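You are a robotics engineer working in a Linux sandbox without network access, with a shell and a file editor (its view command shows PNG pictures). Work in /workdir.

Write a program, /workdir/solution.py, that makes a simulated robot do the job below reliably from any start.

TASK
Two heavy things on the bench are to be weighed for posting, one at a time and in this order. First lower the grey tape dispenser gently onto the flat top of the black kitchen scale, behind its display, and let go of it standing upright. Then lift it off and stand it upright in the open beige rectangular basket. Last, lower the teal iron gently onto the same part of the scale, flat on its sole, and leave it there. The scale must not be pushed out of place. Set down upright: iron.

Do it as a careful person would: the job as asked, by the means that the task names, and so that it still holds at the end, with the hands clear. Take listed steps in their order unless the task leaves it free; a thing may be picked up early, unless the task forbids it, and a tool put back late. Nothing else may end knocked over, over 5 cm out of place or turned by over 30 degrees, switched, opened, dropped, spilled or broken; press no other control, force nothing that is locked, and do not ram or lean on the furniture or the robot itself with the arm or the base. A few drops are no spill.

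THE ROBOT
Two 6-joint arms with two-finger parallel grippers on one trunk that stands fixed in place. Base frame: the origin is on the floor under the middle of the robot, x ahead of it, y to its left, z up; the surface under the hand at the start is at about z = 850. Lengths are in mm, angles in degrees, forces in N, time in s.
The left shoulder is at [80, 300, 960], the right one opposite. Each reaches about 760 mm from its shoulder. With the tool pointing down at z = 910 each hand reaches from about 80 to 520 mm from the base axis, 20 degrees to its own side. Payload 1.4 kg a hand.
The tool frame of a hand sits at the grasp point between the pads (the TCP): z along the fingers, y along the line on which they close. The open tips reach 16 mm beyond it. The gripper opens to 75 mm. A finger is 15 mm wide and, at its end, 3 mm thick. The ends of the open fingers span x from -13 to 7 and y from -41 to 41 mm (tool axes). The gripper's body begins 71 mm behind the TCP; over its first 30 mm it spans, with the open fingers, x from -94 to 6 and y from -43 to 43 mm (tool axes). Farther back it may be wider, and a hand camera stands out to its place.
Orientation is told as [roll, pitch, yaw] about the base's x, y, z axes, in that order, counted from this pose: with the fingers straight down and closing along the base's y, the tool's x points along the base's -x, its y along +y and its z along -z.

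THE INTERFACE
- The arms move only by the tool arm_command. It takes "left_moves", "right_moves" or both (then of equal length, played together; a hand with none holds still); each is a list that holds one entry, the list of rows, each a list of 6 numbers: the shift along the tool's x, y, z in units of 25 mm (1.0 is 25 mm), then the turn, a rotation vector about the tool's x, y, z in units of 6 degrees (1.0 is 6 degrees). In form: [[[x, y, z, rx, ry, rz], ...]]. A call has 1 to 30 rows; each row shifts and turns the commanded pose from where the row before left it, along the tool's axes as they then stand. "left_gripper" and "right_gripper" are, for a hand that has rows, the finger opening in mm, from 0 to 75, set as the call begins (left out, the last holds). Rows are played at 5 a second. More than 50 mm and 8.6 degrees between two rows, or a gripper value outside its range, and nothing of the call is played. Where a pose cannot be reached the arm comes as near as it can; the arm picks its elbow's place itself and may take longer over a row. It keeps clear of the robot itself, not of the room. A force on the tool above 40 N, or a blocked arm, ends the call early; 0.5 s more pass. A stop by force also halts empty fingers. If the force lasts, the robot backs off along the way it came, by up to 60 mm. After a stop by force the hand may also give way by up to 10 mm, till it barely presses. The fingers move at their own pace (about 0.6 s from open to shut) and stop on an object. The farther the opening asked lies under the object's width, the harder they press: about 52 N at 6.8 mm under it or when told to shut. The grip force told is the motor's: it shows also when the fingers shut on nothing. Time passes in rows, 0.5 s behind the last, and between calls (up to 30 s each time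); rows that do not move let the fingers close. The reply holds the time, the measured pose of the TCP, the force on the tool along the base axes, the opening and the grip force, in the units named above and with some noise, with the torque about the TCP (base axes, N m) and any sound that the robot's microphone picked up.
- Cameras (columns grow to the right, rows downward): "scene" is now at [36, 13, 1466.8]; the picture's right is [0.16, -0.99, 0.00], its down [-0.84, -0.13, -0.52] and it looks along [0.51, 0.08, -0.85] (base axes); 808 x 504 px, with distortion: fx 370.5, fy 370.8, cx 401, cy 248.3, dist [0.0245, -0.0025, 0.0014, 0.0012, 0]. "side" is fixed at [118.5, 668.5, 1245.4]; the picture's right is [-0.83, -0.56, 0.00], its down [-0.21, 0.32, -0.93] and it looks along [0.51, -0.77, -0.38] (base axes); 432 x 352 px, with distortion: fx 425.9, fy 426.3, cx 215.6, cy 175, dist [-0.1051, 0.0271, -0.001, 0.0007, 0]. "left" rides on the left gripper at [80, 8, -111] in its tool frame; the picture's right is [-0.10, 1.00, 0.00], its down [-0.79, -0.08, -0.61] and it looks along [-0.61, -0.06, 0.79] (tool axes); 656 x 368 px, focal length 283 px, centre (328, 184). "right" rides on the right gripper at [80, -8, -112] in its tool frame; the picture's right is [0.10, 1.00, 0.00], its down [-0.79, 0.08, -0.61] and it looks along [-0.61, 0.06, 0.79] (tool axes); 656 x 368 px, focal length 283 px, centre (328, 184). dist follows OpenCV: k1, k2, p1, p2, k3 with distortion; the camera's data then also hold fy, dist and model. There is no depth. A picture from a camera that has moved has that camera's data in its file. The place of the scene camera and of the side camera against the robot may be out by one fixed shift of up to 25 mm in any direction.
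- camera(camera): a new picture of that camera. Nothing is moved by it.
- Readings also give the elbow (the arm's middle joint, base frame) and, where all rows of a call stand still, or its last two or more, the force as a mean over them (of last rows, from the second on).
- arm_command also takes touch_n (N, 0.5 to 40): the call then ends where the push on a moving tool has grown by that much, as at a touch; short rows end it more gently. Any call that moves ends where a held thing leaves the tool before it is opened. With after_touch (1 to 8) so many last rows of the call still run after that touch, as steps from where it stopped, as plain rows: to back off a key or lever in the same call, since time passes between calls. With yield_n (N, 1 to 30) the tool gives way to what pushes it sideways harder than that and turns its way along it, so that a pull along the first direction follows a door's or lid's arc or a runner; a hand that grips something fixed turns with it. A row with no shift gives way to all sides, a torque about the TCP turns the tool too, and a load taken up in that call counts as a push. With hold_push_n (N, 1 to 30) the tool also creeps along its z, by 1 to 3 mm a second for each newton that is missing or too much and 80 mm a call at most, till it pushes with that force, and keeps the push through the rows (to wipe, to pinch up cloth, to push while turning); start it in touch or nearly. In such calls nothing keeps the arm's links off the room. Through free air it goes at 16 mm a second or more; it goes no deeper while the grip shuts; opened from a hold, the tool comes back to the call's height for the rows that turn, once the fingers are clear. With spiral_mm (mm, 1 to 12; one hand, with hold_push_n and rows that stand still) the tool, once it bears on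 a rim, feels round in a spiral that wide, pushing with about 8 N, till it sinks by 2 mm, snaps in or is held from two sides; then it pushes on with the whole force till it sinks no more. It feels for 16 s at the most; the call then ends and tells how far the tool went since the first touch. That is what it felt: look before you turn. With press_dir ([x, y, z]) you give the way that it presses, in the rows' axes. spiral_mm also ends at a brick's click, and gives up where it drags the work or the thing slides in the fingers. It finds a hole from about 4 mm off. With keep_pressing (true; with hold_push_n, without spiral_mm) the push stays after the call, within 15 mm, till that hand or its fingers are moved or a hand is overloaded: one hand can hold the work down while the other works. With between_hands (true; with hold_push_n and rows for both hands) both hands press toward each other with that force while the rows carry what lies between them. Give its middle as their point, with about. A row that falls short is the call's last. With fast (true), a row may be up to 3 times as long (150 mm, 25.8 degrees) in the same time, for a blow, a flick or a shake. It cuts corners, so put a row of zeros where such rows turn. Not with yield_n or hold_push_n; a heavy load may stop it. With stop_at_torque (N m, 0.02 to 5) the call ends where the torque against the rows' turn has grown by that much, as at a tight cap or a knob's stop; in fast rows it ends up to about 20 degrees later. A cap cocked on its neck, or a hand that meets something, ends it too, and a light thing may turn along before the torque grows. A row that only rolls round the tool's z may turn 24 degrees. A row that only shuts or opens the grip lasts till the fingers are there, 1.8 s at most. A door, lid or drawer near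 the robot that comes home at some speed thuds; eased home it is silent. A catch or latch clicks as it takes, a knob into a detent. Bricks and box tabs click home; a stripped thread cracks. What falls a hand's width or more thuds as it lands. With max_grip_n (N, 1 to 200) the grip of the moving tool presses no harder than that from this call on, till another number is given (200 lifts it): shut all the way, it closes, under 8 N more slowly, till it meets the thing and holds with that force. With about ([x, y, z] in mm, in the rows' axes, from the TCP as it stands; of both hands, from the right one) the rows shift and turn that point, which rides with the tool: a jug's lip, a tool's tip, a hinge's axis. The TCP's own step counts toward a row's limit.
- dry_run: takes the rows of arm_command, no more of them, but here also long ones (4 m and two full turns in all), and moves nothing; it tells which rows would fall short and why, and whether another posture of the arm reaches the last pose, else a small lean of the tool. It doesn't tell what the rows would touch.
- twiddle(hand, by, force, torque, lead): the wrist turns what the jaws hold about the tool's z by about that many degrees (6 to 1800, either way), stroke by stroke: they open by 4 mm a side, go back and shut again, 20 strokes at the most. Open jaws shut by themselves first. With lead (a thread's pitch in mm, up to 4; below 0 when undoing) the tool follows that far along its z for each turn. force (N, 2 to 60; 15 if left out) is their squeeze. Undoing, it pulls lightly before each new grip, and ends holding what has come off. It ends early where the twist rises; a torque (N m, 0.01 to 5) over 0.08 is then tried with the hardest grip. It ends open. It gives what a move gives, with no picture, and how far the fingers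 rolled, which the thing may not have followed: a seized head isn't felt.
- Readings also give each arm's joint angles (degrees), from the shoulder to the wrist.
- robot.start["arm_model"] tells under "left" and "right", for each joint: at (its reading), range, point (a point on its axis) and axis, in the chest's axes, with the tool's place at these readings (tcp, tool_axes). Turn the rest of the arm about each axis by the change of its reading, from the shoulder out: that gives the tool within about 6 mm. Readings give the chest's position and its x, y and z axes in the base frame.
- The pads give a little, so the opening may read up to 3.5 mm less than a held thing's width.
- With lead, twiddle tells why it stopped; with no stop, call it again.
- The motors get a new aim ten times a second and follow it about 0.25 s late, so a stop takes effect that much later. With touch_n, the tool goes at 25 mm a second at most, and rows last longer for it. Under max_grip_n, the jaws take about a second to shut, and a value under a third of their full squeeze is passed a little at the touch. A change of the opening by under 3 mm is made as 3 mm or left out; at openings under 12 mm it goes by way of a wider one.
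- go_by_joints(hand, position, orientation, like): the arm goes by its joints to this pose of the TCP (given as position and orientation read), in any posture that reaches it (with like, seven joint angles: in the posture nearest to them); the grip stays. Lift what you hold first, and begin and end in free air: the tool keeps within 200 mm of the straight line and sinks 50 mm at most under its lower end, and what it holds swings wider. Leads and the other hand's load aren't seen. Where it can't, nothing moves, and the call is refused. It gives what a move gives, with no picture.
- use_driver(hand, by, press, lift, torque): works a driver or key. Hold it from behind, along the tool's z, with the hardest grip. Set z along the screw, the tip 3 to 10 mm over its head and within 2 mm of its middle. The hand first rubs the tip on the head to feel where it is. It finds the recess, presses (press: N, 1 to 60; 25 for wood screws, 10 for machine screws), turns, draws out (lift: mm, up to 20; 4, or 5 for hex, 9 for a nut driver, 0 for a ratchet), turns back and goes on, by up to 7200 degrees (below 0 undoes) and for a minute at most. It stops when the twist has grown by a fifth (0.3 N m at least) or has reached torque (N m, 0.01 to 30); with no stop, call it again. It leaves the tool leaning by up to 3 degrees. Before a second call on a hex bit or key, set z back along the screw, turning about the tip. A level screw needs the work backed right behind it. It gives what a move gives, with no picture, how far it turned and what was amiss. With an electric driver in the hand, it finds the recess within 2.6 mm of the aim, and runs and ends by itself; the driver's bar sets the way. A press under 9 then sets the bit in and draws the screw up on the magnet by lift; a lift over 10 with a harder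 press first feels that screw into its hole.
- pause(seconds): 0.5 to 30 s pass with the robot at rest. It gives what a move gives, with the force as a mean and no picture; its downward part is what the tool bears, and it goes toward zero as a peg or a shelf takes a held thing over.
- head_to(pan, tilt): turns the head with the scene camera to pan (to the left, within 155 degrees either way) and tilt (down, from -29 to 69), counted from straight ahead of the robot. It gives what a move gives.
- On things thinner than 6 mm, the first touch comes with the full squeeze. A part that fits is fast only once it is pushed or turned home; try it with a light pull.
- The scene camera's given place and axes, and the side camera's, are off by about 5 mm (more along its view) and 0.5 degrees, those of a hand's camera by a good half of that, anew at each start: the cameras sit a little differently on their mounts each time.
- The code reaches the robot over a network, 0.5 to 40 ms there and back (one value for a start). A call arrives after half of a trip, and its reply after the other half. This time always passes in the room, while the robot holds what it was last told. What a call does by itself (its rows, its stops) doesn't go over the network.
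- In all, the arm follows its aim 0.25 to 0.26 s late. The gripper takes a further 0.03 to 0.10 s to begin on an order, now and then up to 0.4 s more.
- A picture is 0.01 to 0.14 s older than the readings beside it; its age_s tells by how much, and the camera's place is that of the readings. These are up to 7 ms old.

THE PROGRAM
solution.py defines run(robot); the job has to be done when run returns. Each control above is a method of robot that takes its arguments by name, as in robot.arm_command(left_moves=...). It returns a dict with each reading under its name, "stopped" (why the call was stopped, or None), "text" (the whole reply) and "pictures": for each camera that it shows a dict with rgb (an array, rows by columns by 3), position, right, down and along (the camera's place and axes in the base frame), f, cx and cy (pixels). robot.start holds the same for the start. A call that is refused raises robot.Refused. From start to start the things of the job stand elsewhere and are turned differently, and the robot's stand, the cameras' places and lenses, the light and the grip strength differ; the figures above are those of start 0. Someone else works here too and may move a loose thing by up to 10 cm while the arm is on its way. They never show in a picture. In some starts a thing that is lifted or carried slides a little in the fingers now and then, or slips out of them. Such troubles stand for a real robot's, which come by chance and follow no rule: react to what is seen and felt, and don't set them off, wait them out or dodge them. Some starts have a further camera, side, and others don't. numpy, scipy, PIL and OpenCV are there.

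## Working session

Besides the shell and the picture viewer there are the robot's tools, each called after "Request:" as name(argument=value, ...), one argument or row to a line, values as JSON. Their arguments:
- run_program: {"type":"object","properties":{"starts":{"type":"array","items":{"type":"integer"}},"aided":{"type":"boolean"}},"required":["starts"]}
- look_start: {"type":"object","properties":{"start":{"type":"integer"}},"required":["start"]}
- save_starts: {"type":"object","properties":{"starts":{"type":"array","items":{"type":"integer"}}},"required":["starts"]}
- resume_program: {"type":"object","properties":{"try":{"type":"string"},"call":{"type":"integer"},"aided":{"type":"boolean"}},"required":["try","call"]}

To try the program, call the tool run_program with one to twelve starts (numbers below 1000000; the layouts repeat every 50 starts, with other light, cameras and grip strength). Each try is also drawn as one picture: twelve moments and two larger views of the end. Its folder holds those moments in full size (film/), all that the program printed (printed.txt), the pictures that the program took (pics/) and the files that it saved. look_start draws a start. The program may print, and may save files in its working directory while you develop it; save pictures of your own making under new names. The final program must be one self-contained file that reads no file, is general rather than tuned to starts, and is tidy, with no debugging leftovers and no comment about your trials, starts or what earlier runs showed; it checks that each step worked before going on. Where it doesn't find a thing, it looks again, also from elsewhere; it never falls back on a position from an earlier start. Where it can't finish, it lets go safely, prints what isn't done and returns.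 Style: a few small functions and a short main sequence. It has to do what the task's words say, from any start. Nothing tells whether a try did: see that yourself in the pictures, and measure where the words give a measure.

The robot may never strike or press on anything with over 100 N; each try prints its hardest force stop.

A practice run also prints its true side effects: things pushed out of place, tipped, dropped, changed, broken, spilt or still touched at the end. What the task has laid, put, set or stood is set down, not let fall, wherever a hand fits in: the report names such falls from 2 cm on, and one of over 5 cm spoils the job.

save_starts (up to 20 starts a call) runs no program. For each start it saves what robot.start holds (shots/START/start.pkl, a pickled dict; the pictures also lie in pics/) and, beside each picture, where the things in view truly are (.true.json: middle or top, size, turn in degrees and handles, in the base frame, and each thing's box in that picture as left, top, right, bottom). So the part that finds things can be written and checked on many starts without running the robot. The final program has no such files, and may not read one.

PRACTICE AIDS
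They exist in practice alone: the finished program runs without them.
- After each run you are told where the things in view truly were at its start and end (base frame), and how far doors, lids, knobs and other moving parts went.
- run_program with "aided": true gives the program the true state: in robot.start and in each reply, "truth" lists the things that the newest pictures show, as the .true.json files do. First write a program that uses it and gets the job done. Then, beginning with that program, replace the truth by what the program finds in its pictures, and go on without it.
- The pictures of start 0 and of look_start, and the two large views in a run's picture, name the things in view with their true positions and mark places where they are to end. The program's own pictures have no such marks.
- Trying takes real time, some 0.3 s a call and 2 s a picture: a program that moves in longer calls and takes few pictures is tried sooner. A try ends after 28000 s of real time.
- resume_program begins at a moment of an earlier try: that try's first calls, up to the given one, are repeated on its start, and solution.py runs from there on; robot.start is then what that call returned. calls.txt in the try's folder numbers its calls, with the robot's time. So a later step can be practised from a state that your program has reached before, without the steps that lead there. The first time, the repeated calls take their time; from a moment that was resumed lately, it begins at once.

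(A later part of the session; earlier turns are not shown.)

Request:
run_program(
  starts=[100,102,105,107,112,117,118,123],
  aided=true,
)

```text
start 100: the program ran to its end; ended at 219 s after 132 calls; force stops 0; side effects: none; picture: runs/069_start100/film.png
truly, at the start (base frame, mm): tape dispenser middle [423.0, 173.0, 886.0], turned 81.0 degrees; kitchen scale pan top [528.0, -50.0, 868.0], turned -90.0 degrees; scrap basket top [715.0, 171.0, 856.0], turned -174.0 degrees; iron middle [642.0, -385.0, 926.0], turned 78.0 degrees; felt square middle [492.0, 388.0, 851.0], its own corners [[400.0, 498.0, 851.0], [381.0, 302.0, 851.0], [578.0, 282.0, 852.0], [598.0, 478.0, 851.0]], 100% lying open; kitchen scale tare button middle [424.0, -105.0, 869.0], slid to -0.0 (shut 0.0, open 2.0); iron heat dial middle [645.0, -370.0, 929.0], turned to 0.0 degrees (shut 0.0, open 270.0); kitchen scale middle [510.0, -50.0, 859.0], turned -90.0 degrees; scrap basket middle [715.0, 171.0, 885.0], turned -174.0 degrees; linen square middle [765.0, 386.0, 851.0], its own corners [[656.0, 483.0, 852.0], [665.0, 288.0, 851.0], [862.0, 296.0, 853.0], [853.0, 490.0, 853.0]], 100% lying open; tailors chalk drawer middle [586.0, -3.0, 688.0], slid to 0.0 (shut 0.0, open 382.0); foil board middle [220.0, -700.0, 852.0], turned -180.0 degrees
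truly, at the end (base frame, mm): tape dispenser middle [670.0, 143.0, 892.0], turned 171.0 degrees; kitchen scale pan top [528.0, -50.0, 868.0], turned -90.0 degrees; iron middle [642.0, -385.0, 926.0], turned 78.0 degrees; foil board middle [220.0, -700.0, 852.0], turned -180.0 degrees; embossing mill crank middle [100.0, -783.0, 1001.0], turned to 0.0 degrees (shut 0.0, open 1080.0); felt square middle [492.0, 388.0, 851.0], its own corners [[400.0, 498.0, 851.0], [381.0, 302.0, 851.0], [578.0, 282.0, 852.0], [598.0, 478.0, 851.0]], 100% lying open; embossing mill bed middle [200.0, -900.0, 885.0], slid to 0.0 (shut 0.0, open 200.0); embossing mill pattern roll middle [100.0, -900.0, 916.0], turned to 0.0 degrees (shut 0.0, open 360.0); iron heat dial middle [645.0, -370.0, 929.0], turned to 0.0 degrees (shut 0.0, open 270.0)
truly, parts that move: kitchen scale tare button slides from 0 (shut) to 2 (open) mm: -0 at the start, -0 to -0 on the way, -0 at the end; iron heat dial turns from 0 (shut) to 270 (open) degrees: 0 at the start, 0 to 0 on the way, 0 at the end; tailors chalk drawer slides from 0 (shut) to 382 (open) mm: 0 at the start, 0 to 0 on the way, 0 at the end; embossing mill bed slides from 0 (shut) to 200 (open) mm: 0 at the start, 0 to 0 on the way, 0 at the end; embossing mill crank turns from 0 (shut) to 1080 (open) degrees: 0 at the start, 0 to 0 on the way, 0 at the end; embossing mill pattern roll turns from 0 (shut) to 360 (open) degrees: 0 at the start, 0 to 0 on the way, 0 at the end; big beads drawer slides from 0 (shut) to 382 (open) mm: 0 at the start, 0 to 0 on the way, 0 at the end; drum carder drum turns from 0 (shut) to 360 (open) degrees: 0 at the start, 0 to 0 on the way, 0 at the end

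start 102: the program ran to its end; ended at 248 s after 130 calls; force stops 0; side effects: none; picture: runs/069_start102/film.png
truly, at the start (base frame, mm): tape dispenser middle [388.0, 248.0, 886.0], turned -46.0 degrees; kitchen scale pan top [478.0, 0.0, 868.0], turned -90.0 degrees; scrap basket top [717.0, 173.0, 856.0], turned -102.0 degrees; iron middle [640.0, -273.0, 926.0], turned -54.0 degrees; felt square middle [442.0, 438.0, 851.0], its own corners [[350.0, 548.0, 851.0], [331.0, 352.0, 851.0], [528.0, 332.0, 852.0], [548.0, 528.0, 851.0]], 100% lying open; kitchen scale tare button middle [374.0, -55.0, 869.0], slid to -0.0 (shut 0.0, open 2.0); iron heat dial middle [649.0, -285.0, 929.0], turned to 0.0 degrees (shut 0.0, open 270.0); drum carder crank middle [546.0, 720.0, 996.0], turned to 0.0 degrees (shut 0.0, open 360.0); kitchen scale middle [460.0, 0.0, 859.0], turned -90.0 degrees; drum carder drum middle [650.0, 720.0, 960.0], turned to 0.0 degrees (shut 0.0, open 360.0); linen square middle [715.0, 436.0, 851.0], its own corners [[606.0, 533.0, 852.0], [615.0, 338.0, 851.0], [812.0, 346.0, 853.0], [803.0, 540.0, 853.0]], 100% lying open; foil board middle [170.0, -650.0, 852.0], turned -180.0 degrees; tailors chalk drawer middle [536.0, 47.0, 688.0], slid to 0.0 (shut 0.0, open 382.0)
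truly, at the end (base frame, mm): tape dispenser middle [701.0, 204.0, 892.0], turned 176.0 degrees; kitchen scale pan top [478.0, 0.0, 868.0], turned -90.0 degrees; iron middle [640.0, -273.0, 926.0], turned -54.0 degrees; foil board middle [170.0, -650.0, 852.0], turned -180.0 degrees; felt square middle [442.0, 438.0, 851.0], its own corners [[350.0, 548.0, 851.0], [331.0, 352.0, 851.0], [528.0, 332.0, 852.0], [548.0, 528.0, 851.0]], 100% lying open; drum carder crank middle [546.0, 720.0, 996.0], turned to 0.0 degrees (shut 0.0, open 360.0); embossing mill bed middle [150.0, -850.0, 885.0], slid to 0.0 (shut 0.0, open 200.0); foil board middle [-70.0, -650.0, 852.0], turned -180.0 degrees; embossing mill pattern roll middle [50.0, -850.0, 916.0], turned to 0.0 degrees (shut 0.0, open 360.0)
truly, parts that move: kitchen scale tare button slides from 0 (shut) to 2 (open) mm: -0 at the start, -0 to -0 on the way, -0 at the end; iron heat dial turns from 0 (shut) to 270 (open) degrees: 0 at the start, 0 to 0 on the way, 0 at the end; drum carder crank turns from 0 (shut) to 360 (open) degrees: 0 at the start, 0 to 0 on the way, 0 at the end; drum carder drum turns from 0 (shut) to 360 (open) degrees: 0 at the start, 0 to 0 on the way, 0 at the end; tailors chalk drawer slides from 0 (shut) to 382 (open) mm: 0 at the start, 0 to 0 on the way, 0 at the end; embossing mill bed slides from 0 (shut) to 200 (open) mm: 0 at the start, 0 to 0 on the way, 0 at the end; big beads drawer slides from 0 (shut) to 382 (open) mm: 0 at the start, 0 to 0 on the way, 0 at the end; embossing mill pattern roll turns from 0 (shut) to 360 (open) degrees: 0 at the start, 0 to 0 on the way, 0 at the end

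start 105: the program ran to its end; ended at 219 s after 109 calls; force stops 0; side effects: scrap basket was pushed out of place; picture: runs/069_start105/film.png
truly, at the start (base frame, mm): tape dispenser middle [360.0, 115.0, 886.0], turned 84.0 degrees; kitchen scale pan top [478.0, -100.0, 868.0], turned -90.0 degrees; scrap basket top [675.0, 92.0, 856.0], turned -88.0 degrees; iron middle [593.0, -438.0, 926.0], turned -14.0 degrees; felt square middle [442.0, 338.0, 851.0], its own corners [[350.0, 448.0, 851.0], [331.0, 252.0, 851.0], [528.0, 232.0, 852.0], [548.0, 428.0, 851.0]], 100% lying open; kitchen scale tare button middle [374.0, -155.0, 869.0], slid to -0.0 (shut 0.0, open 2.0); kitchen scale middle [460.0, -100.0, 859.0], turned -90.0 degrees; iron heat dial middle [608.0, -442.0, 929.0], turned to 0.0 degrees (shut 0.0, open 270.0); linen square middle [715.0, 336.0, 851.0], its own corners [[606.0, 433.0, 852.0], [615.0, 238.0, 851.0], [812.0, 246.0, 853.0], [803.0, 440.0, 853.0]], 100% lying open; tailors chalk drawer middle [536.0, -53.0, 688.0], slid to 0.0 (shut 0.0, open 382.0); scrap basket middle [675.0, 92.0, 885.0], turned -88.0 degrees; drum carder crank middle [546.0, 620.0, 996.0], turned to 0.0 degrees (shut 0.0, open 360.0); drum carder drum middle [650.0, 620.0, 960.0], turned to 0.0 degrees (shut 0.0, open 360.0)
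truly, at the end (base frame, mm): tape dispenser middle [685.0, 44.0, 892.0], turned 132.0 degrees; kitchen scale pan top [478.0, -100.0, 868.0], turned -90.0 degrees; scrap basket top [681.0, 39.0, 856.0], turned -72.0 degrees; iron middle [593.0, -438.0, 926.0], turned -14.0 degrees; drum carder crank middle [546.0, 620.0, 996.0], turned to 0.0 degrees (shut 0.0, open 360.0); foil board middle [170.0, -750.0, 852.0], turned -180.0 degrees; felt square middle [442.0, 338.0, 851.0], its own corners [[350.0, 448.0, 851.0], [331.0, 252.0, 851.0], [528.0, 232.0, 852.0], [548.0, 428.0, 851.0]], 100% lying open; iron heat dial middle [608.0, -442.0, 929.0], turned to 0.0 degrees (shut 0.0, open 270.0); kitchen scale tare button middle [374.0, -155.0, 869.0], slid to -0.0 (shut 0.0, open 2.0); wool feed board middle [470.0, 820.0, 862.0], turned -90.0 degrees; drum carder drum middle [650.0, 620.0, 960.0], turned to 0.0 degrees (shut 0.0, open 360.0)
truly, parts that move: kitchen scale tare button slides from 0 (shut) to 2 (open) mm: -0 at the start, -0 to -0 on the way, -0 at the end; iron heat dial turns from 0 (shut) to 270 (open) degrees: 0 at the start, 0 to 0 on the way, 0 at the end; tailors chalk drawer slides from 0 (shut) to 382 (open) mm: 0 at the start, 0 to 0 on the way, 0 at the end; drum carder crank turns from 0 (shut) to 360 (open) degrees: 0 at the start, 0 to 0 on the way, 0 at the end; drum carder drum turns from 0 (shut) to 360 (open) degrees: 0 at the start, 0 to 0 on the way, 0 at the end; embossing mill crank turns from 0 (shut) to 1080 (open) degrees: 0 at the start, 0 to 0 on the way, 0 at the end; big beads drawer slides from 0 (shut) to 382 (open) mm: 0 at the start, 0 to 0 on the way, 0 at the end

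start 107: the program ran to its end; ended at 217 s after 125 calls; force stops 0; side effects: scrap basket was pushed out of place; picture: runs/069_start107/film.png
truly, at the start (base frame, mm): tape dispenser middle [368.0, 162.0, 886.0], turned 1.0 degrees; kitchen scale pan top [478.0, 0.0, 868.0], turned -90.0 degrees; scrap basket top [758.0, 173.0, 856.0], turned -135.0 degrees; iron middle [363.0, -259.0, 926.0], turned -75.0 degrees; iron heat dial middle [367.0, -273.0, 929.0], turned to 0.0 degrees (shut 0.0, open 270.0); felt square middle [442.0, 438.0, 851.0], its own corners [[350.0, 548.0, 851.0], [331.0, 352.0, 851.0], [528.0, 332.0, 852.0], [548.0, 528.0, 851.0]], 100% lying open; kitchen scale tare button middle [374.0, -55.0, 869.0], slid to -0.0 (shut 0.0, open 2.0); kitchen scale middle [460.0, 0.0, 859.0], turned -90.0 degrees; linen square middle [715.0, 436.0, 851.0], its own corners [[606.0, 533.0, 852.0], [615.0, 338.0, 851.0], [812.0, 346.0, 853.0], [803.0, 540.0, 853.0]], 100% lying open; tailors chalk drawer middle [536.0, 47.0, 688.0], slid to 0.0 (shut 0.0, open 382.0); scrap basket middle [758.0, 173.0, 885.0], turned -135.0 degrees
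truly, at the end (base frame, mm): tape dispenser middle [780.0, 106.0, 892.0], turned -140.0 degrees; kitchen scale pan top [478.0, 0.0, 868.0], turned -90.0 degrees; iron middle [426.0, -299.0, 926.0], turned -75.0 degrees; foil board middle [170.0, -650.0, 852.0], turned -180.0 degrees; iron heat dial middle [429.0, -314.0, 929.0], turned to 0.0 degrees (shut 0.0, open 270.0); felt square middle [442.0, 438.0, 851.0], its own corners [[350.0, 548.0, 851.0], [331.0, 352.0, 851.0], [528.0, 332.0, 852.0], [548.0, 528.0, 851.0]], 100% lying open; drum carder crank middle [546.0, 720.0, 996.0], turned to 0.0 degrees (shut 0.0, open 360.0); embossing mill bed middle [150.0, -850.0, 885.0], slid to 0.0 (shut 0.0, open 200.0); embossing mill pattern roll middle [50.0, -850.0, 916.0], turned to 0.0 degrees (shut 0.0, open 360.0)
truly, parts that move: iron heat dial turns from 0 (shut) to 270 (open) degrees: 0 at the start, 0 to 0 on the way, 0 at the end; kitchen scale tare button slides from 0 (shut) to 2 (open) mm: -0 at the start, -0 to -0 on the way, -0 at the end; tailors chalk drawer slides from 0 (shut) to 382 (open) mm: 0 at the start, 0 to 0 on the way, 0 at the end; embossing mill bed slides from 0 (shut) to 200 (open) mm: 0 at the start, 0 to 0 on the way, 0 at the end; drum carder crank turns from 0 (shut) to 360 (open) degrees: 0 at the start, 0 to 0 on the way, 0 at the end; big beads drawer slides from 0 (shut) to 382 (open) mm: 0 at the start, 0 to 0 on the way, 0 at the end; embossing mill crank turns from 0 (shut) to 1080 (open) degrees: 0 at the start, 0 to 0 on the way, 0 at the end; embossing mill pattern roll turns from 0 (shut) to 360 (open) degrees: 0 at the start, 0 to 0 on the way, 0 at the end

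start 112: the program ran to its end; ended at 280 s after 161 calls; force stops 0; side effects: none; picture: runs/069_start112/film.png
truly, at the start (base frame, mm): tape dispenser middle [446.0, 57.0, 886.0], turned -32.0 degrees; kitchen scale pan top [478.0, -150.0, 868.0], turned -90.0 degrees; scrap basket top [712.0, -31.0, 856.0], turned -62.0 degrees; iron middle [613.0, -395.0, 926.0], turned 92.0 degrees; felt square middle [442.0, 288.0, 851.0], its own corners [[350.0, 398.0, 851.0], [331.0, 202.0, 851.0], [528.0, 182.0, 852.0], [548.0, 378.0, 851.0]], 100% lying open; kitchen scale tare button middle [374.0, -205.0, 869.0], slid to -0.0 (shut 0.0, open 2.0); kitchen scale middle [460.0, -150.0, 859.0], turned -90.0 degrees; iron heat dial middle [612.0, -380.0, 929.0], turned to 0.0 degrees (shut 0.0, open 270.0); tailors chalk drawer middle [536.0, -103.0, 688.0], slid to 0.0 (shut 0.0, open 382.0); linen square middle [715.0, 286.0, 851.0], its own corners [[606.0, 383.0, 852.0], [615.0, 188.0, 851.0], [812.0, 196.0, 853.0], [803.0, 390.0, 853.0]], 100% lying open; drum carder crank middle [546.0, 570.0, 996.0], turned to 0.0 degrees (shut 0.0, open 360.0); drum carder drum middle [650.0, 570.0, 960.0], turned to 0.0 degrees (shut 0.0, open 360.0); scrap basket middle [712.0, -31.0, 885.0], turned -62.0 degrees; big beads drawer middle [536.0, -103.0, 510.0], slid to 0.0 (shut 0.0, open 382.0)
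truly, at the end (base frame, mm): tape dispenser middle [730.0, -75.0, 892.0], turned 154.0 degrees; kitchen scale pan top [478.0, -150.0, 868.0], turned -90.0 degrees; iron middle [613.0, -395.0, 926.0], turned 92.0 degrees; drum carder crank middle [546.0, 570.0, 996.0], turned to 0.0 degrees (shut 0.0, open 360.0); foil board middle [170.0, -800.0, 852.0], turned -180.0 degrees; felt square middle [442.0, 288.0, 851.0], its own corners [[350.0, 398.0, 851.0], [331.0, 202.0, 851.0], [528.0, 182.0, 852.0], [548.0, 378.0, 851.0]], 100% lying open; kitchen scale tare button middle [374.0, -205.0, 869.0], slid to -0.0 (shut 0.0, open 2.0); wool feed board middle [470.0, 770.0, 862.0], turned -90.0 degrees; iron heat dial middle [612.0, -380.0, 929.0], turned to 0.0 degrees (shut 0.0, open 270.0); drum carder drum middle [650.0, 570.0, 960.0], turned to 0.0 degrees (shut 0.0, open 360.0); embossing mill crank middle [50.0, -883.0, 1001.0], turned to 0.0 degrees (shut 0.0, open 1080.0)
truly, parts that move: kitchen scale tare button slides from 0 (shut) to 2 (open) mm: -0 at the start, -0 to -0 on the way, -0 at the end; iron heat dial turns from 0 (shut) to 270 (open) degrees: 0 at the start, 0 to 0 on the way, 0 at the end; tailors chalk drawer slides from 0 (shut) to 382 (open) mm: 0 at the start, 0 to 0 on the way, 0 at the end; drum carder crank turns from 0 (shut) to 360 (open) degrees: 0 at the start, 0 to 0 on the way, 0 at the end; drum carder drum turns from 0 (shut) to 360 (open) degrees: 0 at the start, 0 to 0 on the way, 0 at the end; big beads drawer slides from 0 (shut) to 382 (open) mm: 0 at the start, 0 to 0 on the way, 0 at the end; embossing mill crank turns from 0 (shut) to 1080 (open) degrees: 0 at the start, 0 to 0 on the way, 0 at the end

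start 117: the program ran to its end; ended at 220 s after 136 calls; force stops 0; side effects: none; picture: runs/069_start117/film.png
truly, at the start (base frame, mm): tape dispenser middle [455.0, 143.0, 886.0], turned -177.0 degrees; kitchen scale pan top [528.0, -100.0, 868.0], turned -90.0 degrees; scrap basket top [753.0, 114.0, 856.0], turned 92.0 degrees; iron middle [585.0, -406.0, 926.0], turned -28.0 degrees; felt square middle [492.0, 338.0, 851.0], its own corners [[400.0, 448.0, 851.0], [381.0, 252.0, 851.0], [578.0, 232.0, 852.0], [598.0, 428.0, 851.0]], 100% lying open; kitchen scale tare button middle [424.0, -155.0, 869.0], slid to -0.0 (shut 0.0, open 2.0); kitchen scale middle [510.0, -100.0, 859.0], turned -90.0 degrees; iron heat dial middle [598.0, -413.0, 929.0], turned to 0.0 degrees (shut 0.0, open 270.0); tailors chalk drawer middle [586.0, -53.0, 688.0], slid to 0.0 (shut 0.0, open 382.0); linen square middle [765.0, 336.0, 851.0], its own corners [[656.0, 433.0, 852.0], [665.0, 238.0, 851.0], [862.0, 246.0, 853.0], [853.0, 440.0, 853.0]], 100% lying open; scrap basket middle [753.0, 114.0, 885.0], turned 92.0 degrees
truly, at the end (base frame, mm): tape dispenser middle [715.0, 88.0, 892.0], turned 168.0 degrees; kitchen scale pan top [528.0, -100.0, 868.0], turned -90.0 degrees; scrap basket top [712.0, 91.0, 856.0], turned 78.0 degrees; iron middle [585.0, -406.0, 926.0], turned -28.0 degrees; foil board middle [220.0, -750.0, 852.0], turned -180.0 degrees; embossing mill crank middle [100.0, -833.0, 1001.0], turned to 0.0 degrees (shut 0.0, open 1080.0); drum carder crank middle [596.0, 620.0, 996.0], turned to 0.0 degrees (shut 0.0, open 360.0); felt square middle [492.0, 338.0, 851.0], its own corners [[400.0, 448.0, 851.0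], [381.0, 252.0, 851.0], [578.0, 232.0, 852.0], [598.0, 428.0, 851.0]], 100% lying open; iron heat dial middle [598.0, -413.0, 929.0], turned to 0.0 degrees (shut 0.0, open 270.0)
truly, parts that move: kitchen scale tare button slides from 0 (shut) to 2 (open) mm: -0 at the start, -0 to -0 on the way, -0 at the end; iron heat dial turns from 0 (shut) to 270 (open) degrees: 0 at the start, 0 to 0 on the way, 0 at the end; tailors chalk drawer slides from 0 (shut) to 382 (open) mm: 0 at the start, 0 to 0 on the way, 0 at the end; embossing mill crank turns from 0 (shut) to 1080 (open) degrees: 0 at the start, 0 to 0 on the way, 0 at the end; drum carder crank turns from 0 (shut) to 360 (open) degrees: 0 at the start, 0 to 0 on the way, 0 at the end; big beads drawer slides from 0 (shut) to 382 (open) mm: 0 at the start, 0 to 0 on the way, 0 at the end; drum carder drum turns from 0 (shut) to 360 (open) degrees: 0 at the start, 0 to 0 on the way, 0 at the end

start 118: the program ran to its end; ended at 219 s after 128 calls; force stops 0; side effects: none; picture: runs/069_start118/film.png
truly, at the start (base frame, mm): tape dispenser middle [399.0, 72.0, 886.0], turned -134.0 degrees; kitchen scale pan top [478.0, -100.0, 868.0], turned -90.0 degrees; scrap basket top [743.0, 53.0, 856.0], turned -53.0 degrees; iron middle [489.0, -292.0, 926.0], turned -178.0 degrees; felt square middle [442.0, 338.0, 851.0], its own corners [[350.0, 448.0, 851.0], [331.0, 252.0, 851.0], [528.0, 232.0, 852.0], [548.0, 428.0, 851.0]], 100% lying open; iron heat dial middle [474.0, -293.0, 929.0], turned to 0.0 degrees (shut 0.0, open 270.0); kitchen scale tare button middle [374.0, -155.0, 869.0], slid to -0.0 (shut 0.0, open 2.0); kitchen scale middle [460.0, -100.0, 859.0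], turned -90.0 degrees; linen square middle [715.0, 336.0, 851.0], its own corners [[606.0, 433.0, 852.0], [615.0, 238.0, 851.0], [812.0, 246.0, 853.0], [803.0, 440.0, 853.0]], 100% lying open; drum carder crank middle [546.0, 620.0, 996.0], turned to 0.0 degrees (shut 0.0, open 360.0); foil board middle [170.0, -750.0, 852.0], turned -180.0 degrees; drum carder drum middle [650.0, 620.0, 960.0], turned to 0.0 degrees (shut 0.0, open 360.0); scrap basket middle [743.0, 53.0, 885.0], turned -53.0 degrees; tailors chalk drawer middle [536.0, -53.0, 688.0], slid to 0.0 (shut 0.0, open 382.0)
truly, at the end (base frame, mm): tape dispenser middle [732.0, 104.0, 892.0], turned 159.0 degrees; kitchen scale pan top [478.0, -100.0, 868.0], turned -90.0 degrees; scrap basket top [729.0, 98.0, 856.0], turned -46.0 degrees; iron middle [489.0, -292.0, 926.0], turned -178.0 degrees; drum carder crank middle [546.0, 620.0, 996.0], turned to 0.0 degrees (shut 0.0, open 360.0); foil board middle [170.0, -750.0, 852.0], turned -180.0 degrees; iron heat dial middle [474.0, -293.0, 929.0], turned to 0.0 degrees (shut 0.0, open 270.0); felt square middle [442.0, 338.0, 851.0], its own corners [[350.0, 448.0, 851.0], [331.0, 252.0, 851.0], [528.0, 232.0, 852.0], [548.0, 428.0, 851.0]], 100% lying open; wool feed board middle [470.0, 820.0, 862.0], turned -90.0 degrees; drum carder drum middle [650.0, 620.0, 960.0], turned to 0.0 degrees (shut 0.0, open 360.0); kitchen scale tare button middle [374.0, -155.0, 869.0], slid to -0.0 (shut 0.0, open 2.0)
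truly, parts that move: iron heat dial turns from 0 (shut) to 270 (open) degrees: 0 at the start, 0 to 0 on the way, 0 at the end; kitchen scale tare button slides from 0 (shut) to 2 (open) mm: -0 at the start, -0 to -0 on the way, -0 at the end; drum carder crank turns from 0 (shut) to 360 (open) degrees: 0 at the start, 0 to 0 on the way, 0 at the end; drum carder drum turns from 0 (shut) to 360 (open) degrees: 0 at the start, 0 to 0 on the way, 0 at the end; tailors chalk drawer slides from 0 (shut) to 382 (open) mm: 0 at the start, 0 to 0 on the way, 0 at the end; big beads drawer slides from 0 (shut) to 382 (open) mm: 0 at the start, 0 to 0 on the way, 0 at the end; embossing mill crank turns from 0 (shut) to 1080 (open) degrees: 0 at the start, 0 to 0 on the way, 0 at the end

start 123: the program ran to its end; ended at 345 s after 191 calls; force stops 0; side effects: none; picture: runs/069_start123/film.png
truly, at the start (base frame, mm): tape dispenser middle [478.0, 198.0, 886.0], turned -73.0 degrees; kitchen scale pan top [528.0, -50.0, 868.0], turned -90.0 degrees; scrap basket top [818.0, 117.0, 856.0], turned 66.0 degrees; iron middle [454.0, -388.0, 926.0], turned 170.0 degrees; iron heat dial middle [439.0, -385.0, 929.0], turned to 0.0 degrees (shut 0.0, open 270.0); felt square middle [492.0, 388.0, 851.0], its own corners [[400.0, 498.0, 851.0], [381.0, 302.0, 851.0], [578.0, 282.0, 852.0], [598.0, 478.0, 851.0]], 100% lying open; kitchen scale tare button middle [424.0, -105.0, 869.0], slid to -0.0 (shut 0.0, open 2.0); kitchen scale middle [510.0, -50.0, 859.0], turned -90.0 degrees; tailors chalk drawer middle [586.0, -3.0, 688.0], slid to 0.0 (shut 0.0, open 382.0)
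truly, at the end (base frame, mm): tape dispenser middle [840.0, 94.0, 892.0], turned 164.0 degrees; kitchen scale pan top [528.0, -50.0, 868.0], turned -90.0 degrees; scrap basket top [841.0, 111.0, 856.0], turned 74.0 degrees; iron middle [454.0, -388.0, 926.0], turned 170.0 degrees; iron heat dial middle [439.0, -385.0, 929.0], turned to 0.0 degrees (shut 0.0, open 270.0); foil board middle [220.0, -700.0, 852.0], turned -180.0 degrees; embossing mill crank middle [100.0, -783.0, 1001.0], turned to 0.0 degrees (shut 0.0, open 1080.0); felt square middle [493.0, 388.0, 851.0], its own corners [[400.0, 498.0, 851.0], [382.0, 302.0, 851.0], [579.0, 282.0, 852.0], [598.0, 479.0, 851.0]], 100% lying open; drum carder crank middle [596.0, 670.0, 996.0], turned to 0.0 degrees (shut 0.0, open 360.0); foil board middle [-20.0, -700.0, 852.0], turned -180.0 degrees; embossing mill bed middle [200.0, -900.0, 885.0], slid to 0.0 (shut 0.0, open 200.0); embossing mill pattern roll middle [100.0, -900.0, 916.0], turned to 0.0 degrees (shut 0.0, open 360.0)
truly, parts that move: iron heat dial turns from 0 (shut) to 270 (open) degrees: 0 at the start, 0 to 0 on the way, 0 at the end; kitchen scale tare button slides from 0 (shut) to 2 (open) mm: -0 at the start, -0 to -0 on the way, -0 at the end; tailors chalk drawer slides from 0 (shut) to 382 (open) mm: 0 at the start, 0 to 0 on the way, 0 at the end; drum carder crank turns from 0 (shut) to 360 (open) degrees: 0 at the start, 0 to 0 on the way, 0 at the end; embossing mill crank turns from 0 (shut) to 1080 (open) degrees: 0 at the start, 0 to 0 on the way, 0 at the end; embossing mill bed slides from 0 (shut) to 200 (open) mm: 0 at the start, 0 to 0 on the way, 0 at the end; embossing mill pattern roll turns from 0 (shut) to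 360 (open) degrees: 0 at the start, 0 to 0 on the way, 0 at the end; drum carder drum turns from 0 (shut) to 360 (open) degrees: 0 at the start, 0 to 0 on the way, 0 at the end
```

```bash
cd /workdir && for r in runs/069*; do echo "== $r"; sed -n '/FAKE/,$p' $r/out.txt | cut -c1-170; grep -B100 FAKE $r/out.txt | grep -E 'strayed|Trouble'; done
```

```text
== runs/069_start100
FAKE -45 -30 -15 true before [715. 171.] -175.0
   strayed [55. 15.] [1. 0.]
PINCH left 0.19 [0, -65, 0, 40]
PINCH right 1.46 [2, 75, 180, 65]
114 184.2 examine basket     m0.73 n376 x 1.9 d[ 3.4  1.  -3.2] |sc[  2 -13   0]-0 |ba[ 7 -8  0]0 z850 t0
116 187.1 examine basket     m0.60 n472 x 0.8 d[ 1.7  1.3 -0.7] |sc[  2 -13   0]-0 |ba[ 8 -7  0]0 z850 t0
119 192.3 held basket        m0.92 n473 x 0.0 d[0. 0. 0.] w5 grip[-64.   82.3  61.2] rot[ 0. -0.  0.] seen di0.6 |sc[  2 -13   0]-0 |ba[10 -7  0]0 z850 t0
122 200.4 slid               off[1.4 2.4 1.2] [ 0.1 -0.4  0.4]
124 203.0 relaxed            off[0. 0. 0.] [0. 0. 0.]
130 215.8 survey             |sc[  3 -13   0]-0 |ba[  6 -10   0]-1 |ir[  5 -14   0]-0 |di[ 7 -9  0]-0
   strayed [6. 2.] [1. 0.]
true after [670. 148.] 172.0
132 219.2 survey             |sc[  3 -13   0]-0 |ba[  6 -10   0]-1 |ir[  5 -14   0]-0 |di[ 7 -9  0]-0
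END 219.2
   strayed [1. 0.] [0. 0.]
== runs/069_start102
FAKE -10 55 10 true before [714. 173.] -103.0
   strayed [56. 10.] [1. 0.]
PINCH left 0.01 [3, 0, 0, 60]
PINCH right 289.02 [1, 75, 180, 65]
100 179.4 examine basket     m0.82 n396 x 0.6 d[ 0.  -0.8 -1.2] |sc[4 1 0]-0 |ba[6 1 0]0 z850 t0
102 182.4 examine basket     m0.86 n369 x 0.4 d[ 0.3 -0.1 -0.8] |sc[4 1 0]-0 |ba[6 2 0]1 z850 t0
107 190.9 held basket        m0.88 n476 x 0.0 d[0. 0. 0.] w6 grip[96.6  0.7 59.3] rot[-0.  0. -0.] seen  |sc[4 1 0]-0 |ba[ 4  1 -4]1 z850 t0
110 200.3 slid               off[-1.3 -2.3 -3.7] [-0.3  0.4 -0.6]
112 203.0 relaxed            off[0. 0. 0.] [0. 0. 0.]
118 217.0 survey             |sc[5 2 0]-0 |ba[4 3 0]0 |ir[ 7 -2  0]1 |di[ 17 -46   0]-9
120 220.4 survey             |sc[5 2 0]-0 |ba[4 3 0]0 |ir[ 7 -2  0]1 |di[ 17 -46   0]-9
122 224.2 survey             |sc[5 2 0]-0 |ba[4 3 0]0 |ir[ 7 -2  0]1 |di[ 17 -46   0]-9
126 235.9 survey             |sc[5 2 0]-0 |ba[4 3 0]0 |ir[ 7 -2  0]1 |di[ 17 -46   0]-9
130 247.5 survey             |sc[5 2 0]-0 |ba[4 3 0]0 |ir[ 7 -2  0]1 |di[ 17 -46   0]-9
Trouble: the dispenser was not found.
END 247.5
   strayed [1. 0.] [0. 0.]
== runs/069_start105
FAKE 10 -55 14 true before [675.  92.] -88.0
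   strayed [56. 14.] [0. 0.]
PINCH left 0.87 [3, -65, 0, 30]
PINCH right 0.1 [1, 30, 180, 55]
 90 178.9 examine basket     m0.63 n476 x 0.7 d[-1.9 -1.   0.3] |sc[ 0 -6  0]-0 |ba[ 1 -5  0]-0 z850 t0
 92 181.7 examine basket     m0.76 n384 x 0.7 d[ 0.2 -0.8  0.6] |sc[ 0 -6  0]-0 |ba[ 0 -6  0]-0 z850 t0
 96 188.7 held basket        m0.96 n491 x 0.0 d[0. 0. 0.] w6 grip[-97.1  29.8  62.4] rot[ 0. -0. -0.] seen  |sc[ 0 -6  0]-0 |ba[ 0 -5  0]-0 z850 t0
 99 198.8 slid               off[-1.4 -1.8 -0.3] [0.3 0.3 0.4]
101 201.4 relaxed            off[0. 0. 0.] [-0.  0. -0.]
107 215.7 survey             |sc[-1 -6  0]-0 |ba[ 1 -6  0]-1 |ir[ 0 -8  0]0 |di[ 3 -6  0]1
   strayed [5. 2.] [1. 0.]
true after [681.  39.] -72.0
109 218.8 survey             |sc[-1 -6  0]-0 |ba[ 1 -6  0]-1 |ir[ 0 -8  0]0 |di[ 3 -6  0]1
END 218.8
   strayed [1. 0.] [0. 0.]
== runs/069_start107
FAKE 10 -55 14 true before [758. 173.] -135.0
   strayed [56. 14.] [0. 0.]
PINCH left 1.24 [1, 65, 180, 50]
PINCH right 441.87 [0, -75, 0, 65]
105 171.9 examine basket     m0.82 n344 x 0.1 d[-0.6 -0.9 -0.4] |sc[18  5  0]0 |ba[17 10  0]1 z850 t0
107 174.9 examine basket     m0.54 n313 x 0.2 d[ 0.8  0.1 -0.7] |sc[18  4  0]0 |ba[18 10  0]0 z850 t0
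112 184.8 held basket        m0.89 n477 x 0.0 d[0. 0. 0.] w0 grip[-98.2  78.6  78.3] rot[ 0. -0.  0.] seen ir0.5 |sc[18  4  0]0 |ba[42  5 22]-22 z850 t0
115 197.7 slid               off[-1.2  0.4  1. ] [-0.1 -0.1 -0.1]
117 200.5 relaxed            off[0. 0. 0.] [-0.  0. -0.]
123 214.1 survey             |sc[18  4  0]0 |ba[12  9  0]-0 |ir[20  0  0]1 |di[21  9  0]0
   strayed [ 8. 10.] [2. 0.]
true after [780. 116.] -110.0
125 217.0 survey             |sc[18  4  0]0 |ba[12  9  0]-0 |ir[20  0  0]1 |di[21  9  0]1
END 217.0
   strayed [2. 0.] [1. 0.]
== runs/069_start112
FAKE 10 -55 14 true before [712. -31.] -62.0
   strayed [55. 14.] [1. 0.]
PINCH left 0.93 [0, 75, 180, 55]
PINCH right 0.82 [3, -60, 0, 50]
143 241.4 examine basket     m0.62 n387 x 1.4 d[-1.7  0.6 -0.9] |sc[ 4 -7  0]0 |ba[ 4 -5  0]0 z850 t0
145 244.2 examine basket     m0.66 n426 x 1.4 d[ 0.2  0.5 -1. ] |sc[ 3 -8  0]0 |ba[ 3 -6  0]0 z850 t0
148 249.5 held basket        m0.81 n477 x 0.0 d[0. 0. 0.] w6 grip[96.6 59.8 60.6] rot[-0.  0. -0.] seen di0.4 |sc[ 3 -8  0]0 |ba[ 2 -5 -2]-0 z850 t0
151 259.9 slid               off[-0.7  1.2 -1.4] [-0.   0.2  0.4]
153 262.8 relaxed            off[0. 0. 0.] [-0.  0.  0.]
159 277.0 survey             |sc[ 3 -8  0]0 |ba[ 2 -6  0]-0 |ir[ 6 -8  0]0 |di[ 7 -7  0]0
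   strayed [8. 3.] [1. 0.]
true after [725. -78.] -45.0
161 279.9 survey             |sc[ 3 -8  0]0 |ba[ 2 -6  0]-0 |ir[ 6 -8  0]0 |di[ 7 -7  0]0
END 279.9
   strayed [1. 0.] [0. 0.]
== runs/069_start117
FAKE -45 -30 -15 true before [755. 114.] 92.0
   strayed [55. 15.] [0. 0.]
PINCH left 0.07 [3, -10, 0, 60]
PINCH right 2.27 [1, 75, 180, 65]
116 179.4 examine basket     m0.81 n378 x 0.4 d[-0.8 -0.2 -1. ] |sc[ 4 -4  0]0 |ba[ 4 -1  0]-0 z850 t0
118 182.2 examine basket     m0.84 n389 x 0.6 d[ 0.9  1.1 -0.4] |sc[ 4 -4  0]0 |ba[4 0 0]-0 z850 t0
123 190.9 held basket        m0.94 n492 x 0.0 d[0. 0. 0.] w5 grip[97.  10.8 60.3] rot[0. 0. 0.] seen  |sc[ 4 -4  0]0 |ba[4 0 0]-0 z850 t0
126 199.7 slid               off[0.8 2.9 1.8] [ 0.2  0.  -0.1]
128 203.2 relaxed            off[0. 0. 0.] [ 0.  0. -0.]
134 217.2 survey             |sc[ 4 -4  0]0 |ba[ 3 -2  0]0 |ir[ 9 -7  0]-1 |di[2 0 0]1
   strayed [7. 1.] [0. 0.]
true after [712.  91.] 78.0
136 220.5 survey             |sc[ 4 -4  0]0 |ba[ 3 -2  0]0 |ir[ 9 -7  0]-1 |di[4 0 0]1
END 220.5
   strayed [1. 0.] [0. 0.]
== runs/069_start118
FAKE -10 55 10 true before [743.  53.] -53.0
   strayed [57. 10.] [1. 0.]
PINCH left 0.82 [0, 75, 180, 50]
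PINCH right 1.75 [3, -70, 0, 60]
108 179.2 examine basket     m0.82 n332 x 0.2 d[ 0.7 -0.7 -1.1] |sc[13 -7  0]-0 |ba[14 -7  0]-0 z850 t0
110 182.2 examine basket     m0.62 n411 x 0.3 d[ 0.8 -0.5 -0.7] |sc[13 -7  0]-0 |ba[15 -7  0]-0 z850 t0
115 190.8 held basket        m0.92 n467 x 0.0 d[0. 0. 0.] w6 grip[73.3 80.9 61.9] rot[-0.  0.  0.] seen sc0.9 ir0.5 |sc[14 -8  0]-0 |ba[12 -6 -1]-0 z850 t0
118 199.0 slid               off[-4.9 -1.  -1. ] [-0.2  0.9 -0.9]
120 201.6 relaxed            off[0. 0. 0.] [-0.  0. -0.]
126 215.6 survey             |sc[14 -7  0]-0 |ba[13 -4  0]-0 |ir[12 -6  0]-0 |di[18 -4  0]-1
   strayed [10.  3.] [3. 0.]
true after [729.  98.] -46.0
128 218.7 survey             |sc[14 -7  0]-0 |ba[13 -4  0]-0 |ir[12 -6  0]-0 |di[18 -4  0]-1
END 218.7
   strayed [1. 0.] [1. 0.]
== runs/069_start123
FAKE -10 55 10 true before [793. 126.] 66.0
   strayed [49.  9.] [1. 0.]
PINCH left 0.91 [3, 55, 180, 60]
PINCH right 752.28 [2, -75, 0, 65]
169 300.0 examine basket     m0.76 n298 x 0.6 d[ 2.3 -0.3 -1.4] |sc[ 3 -8  0]-0 |ba[ 7 -6  0]-2 z850 t0
171 302.8 examine basket     m0.63 n391 x 0.5 d[ 0.9  1.4 -0.9] |sc[ 3 -8  0]-0 |ba[ 8 -5  0]-2 z850 t0
176 312.4 held basket        m0.90 n483 x 0.0 d[0. 0. 0.] w0 grip[ 96.3 -48.6  80. ] rot[-0. -0. -0.] seen di0.0 |sc[ 3 -8  0]-0 |ba[-32  24  -7]-6 z850 t0
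179 321.2 slid               off[-13.4 -14.5  -4.1] [-0.8  1.2 -2.4]
181 324.1 relaxed            off[0. 0. 0.] [-0. -0. -0.]
187 338.6 survey             |sc[ 3 -8  0]-0 |ba[ 6 -6  0]-0 |ir[ 2 -8  0]-0 |di[-47   9   0]-6
189 342.3 survey             |sc[ 3 -8  0]-0 |ba[ 6 -6  0]-0 |ir[ 2 -8  0]-0 |di[ 7 -8  0]3
   strayed [70.  2.] [1. 0.]
PINCH left 24.81 [1, 75, 180, 65]
PINCH right 1072.11 [1, 75, 180, 65]
true after [841. 111.] 74.0
191 345.4 survey             |sc[ 3 -8  0]-0 |ba[ 6 -6  0]-0 |ir[ 2 -8  0]-0 |di[ 7 -7  0]3
Trouble: the basket is out of place.
END 345.4
Trouble: the held thing left the tool.
Trouble: the dispenser is not in the hand.
   strayed [1. 0.] [0. 0.]
```

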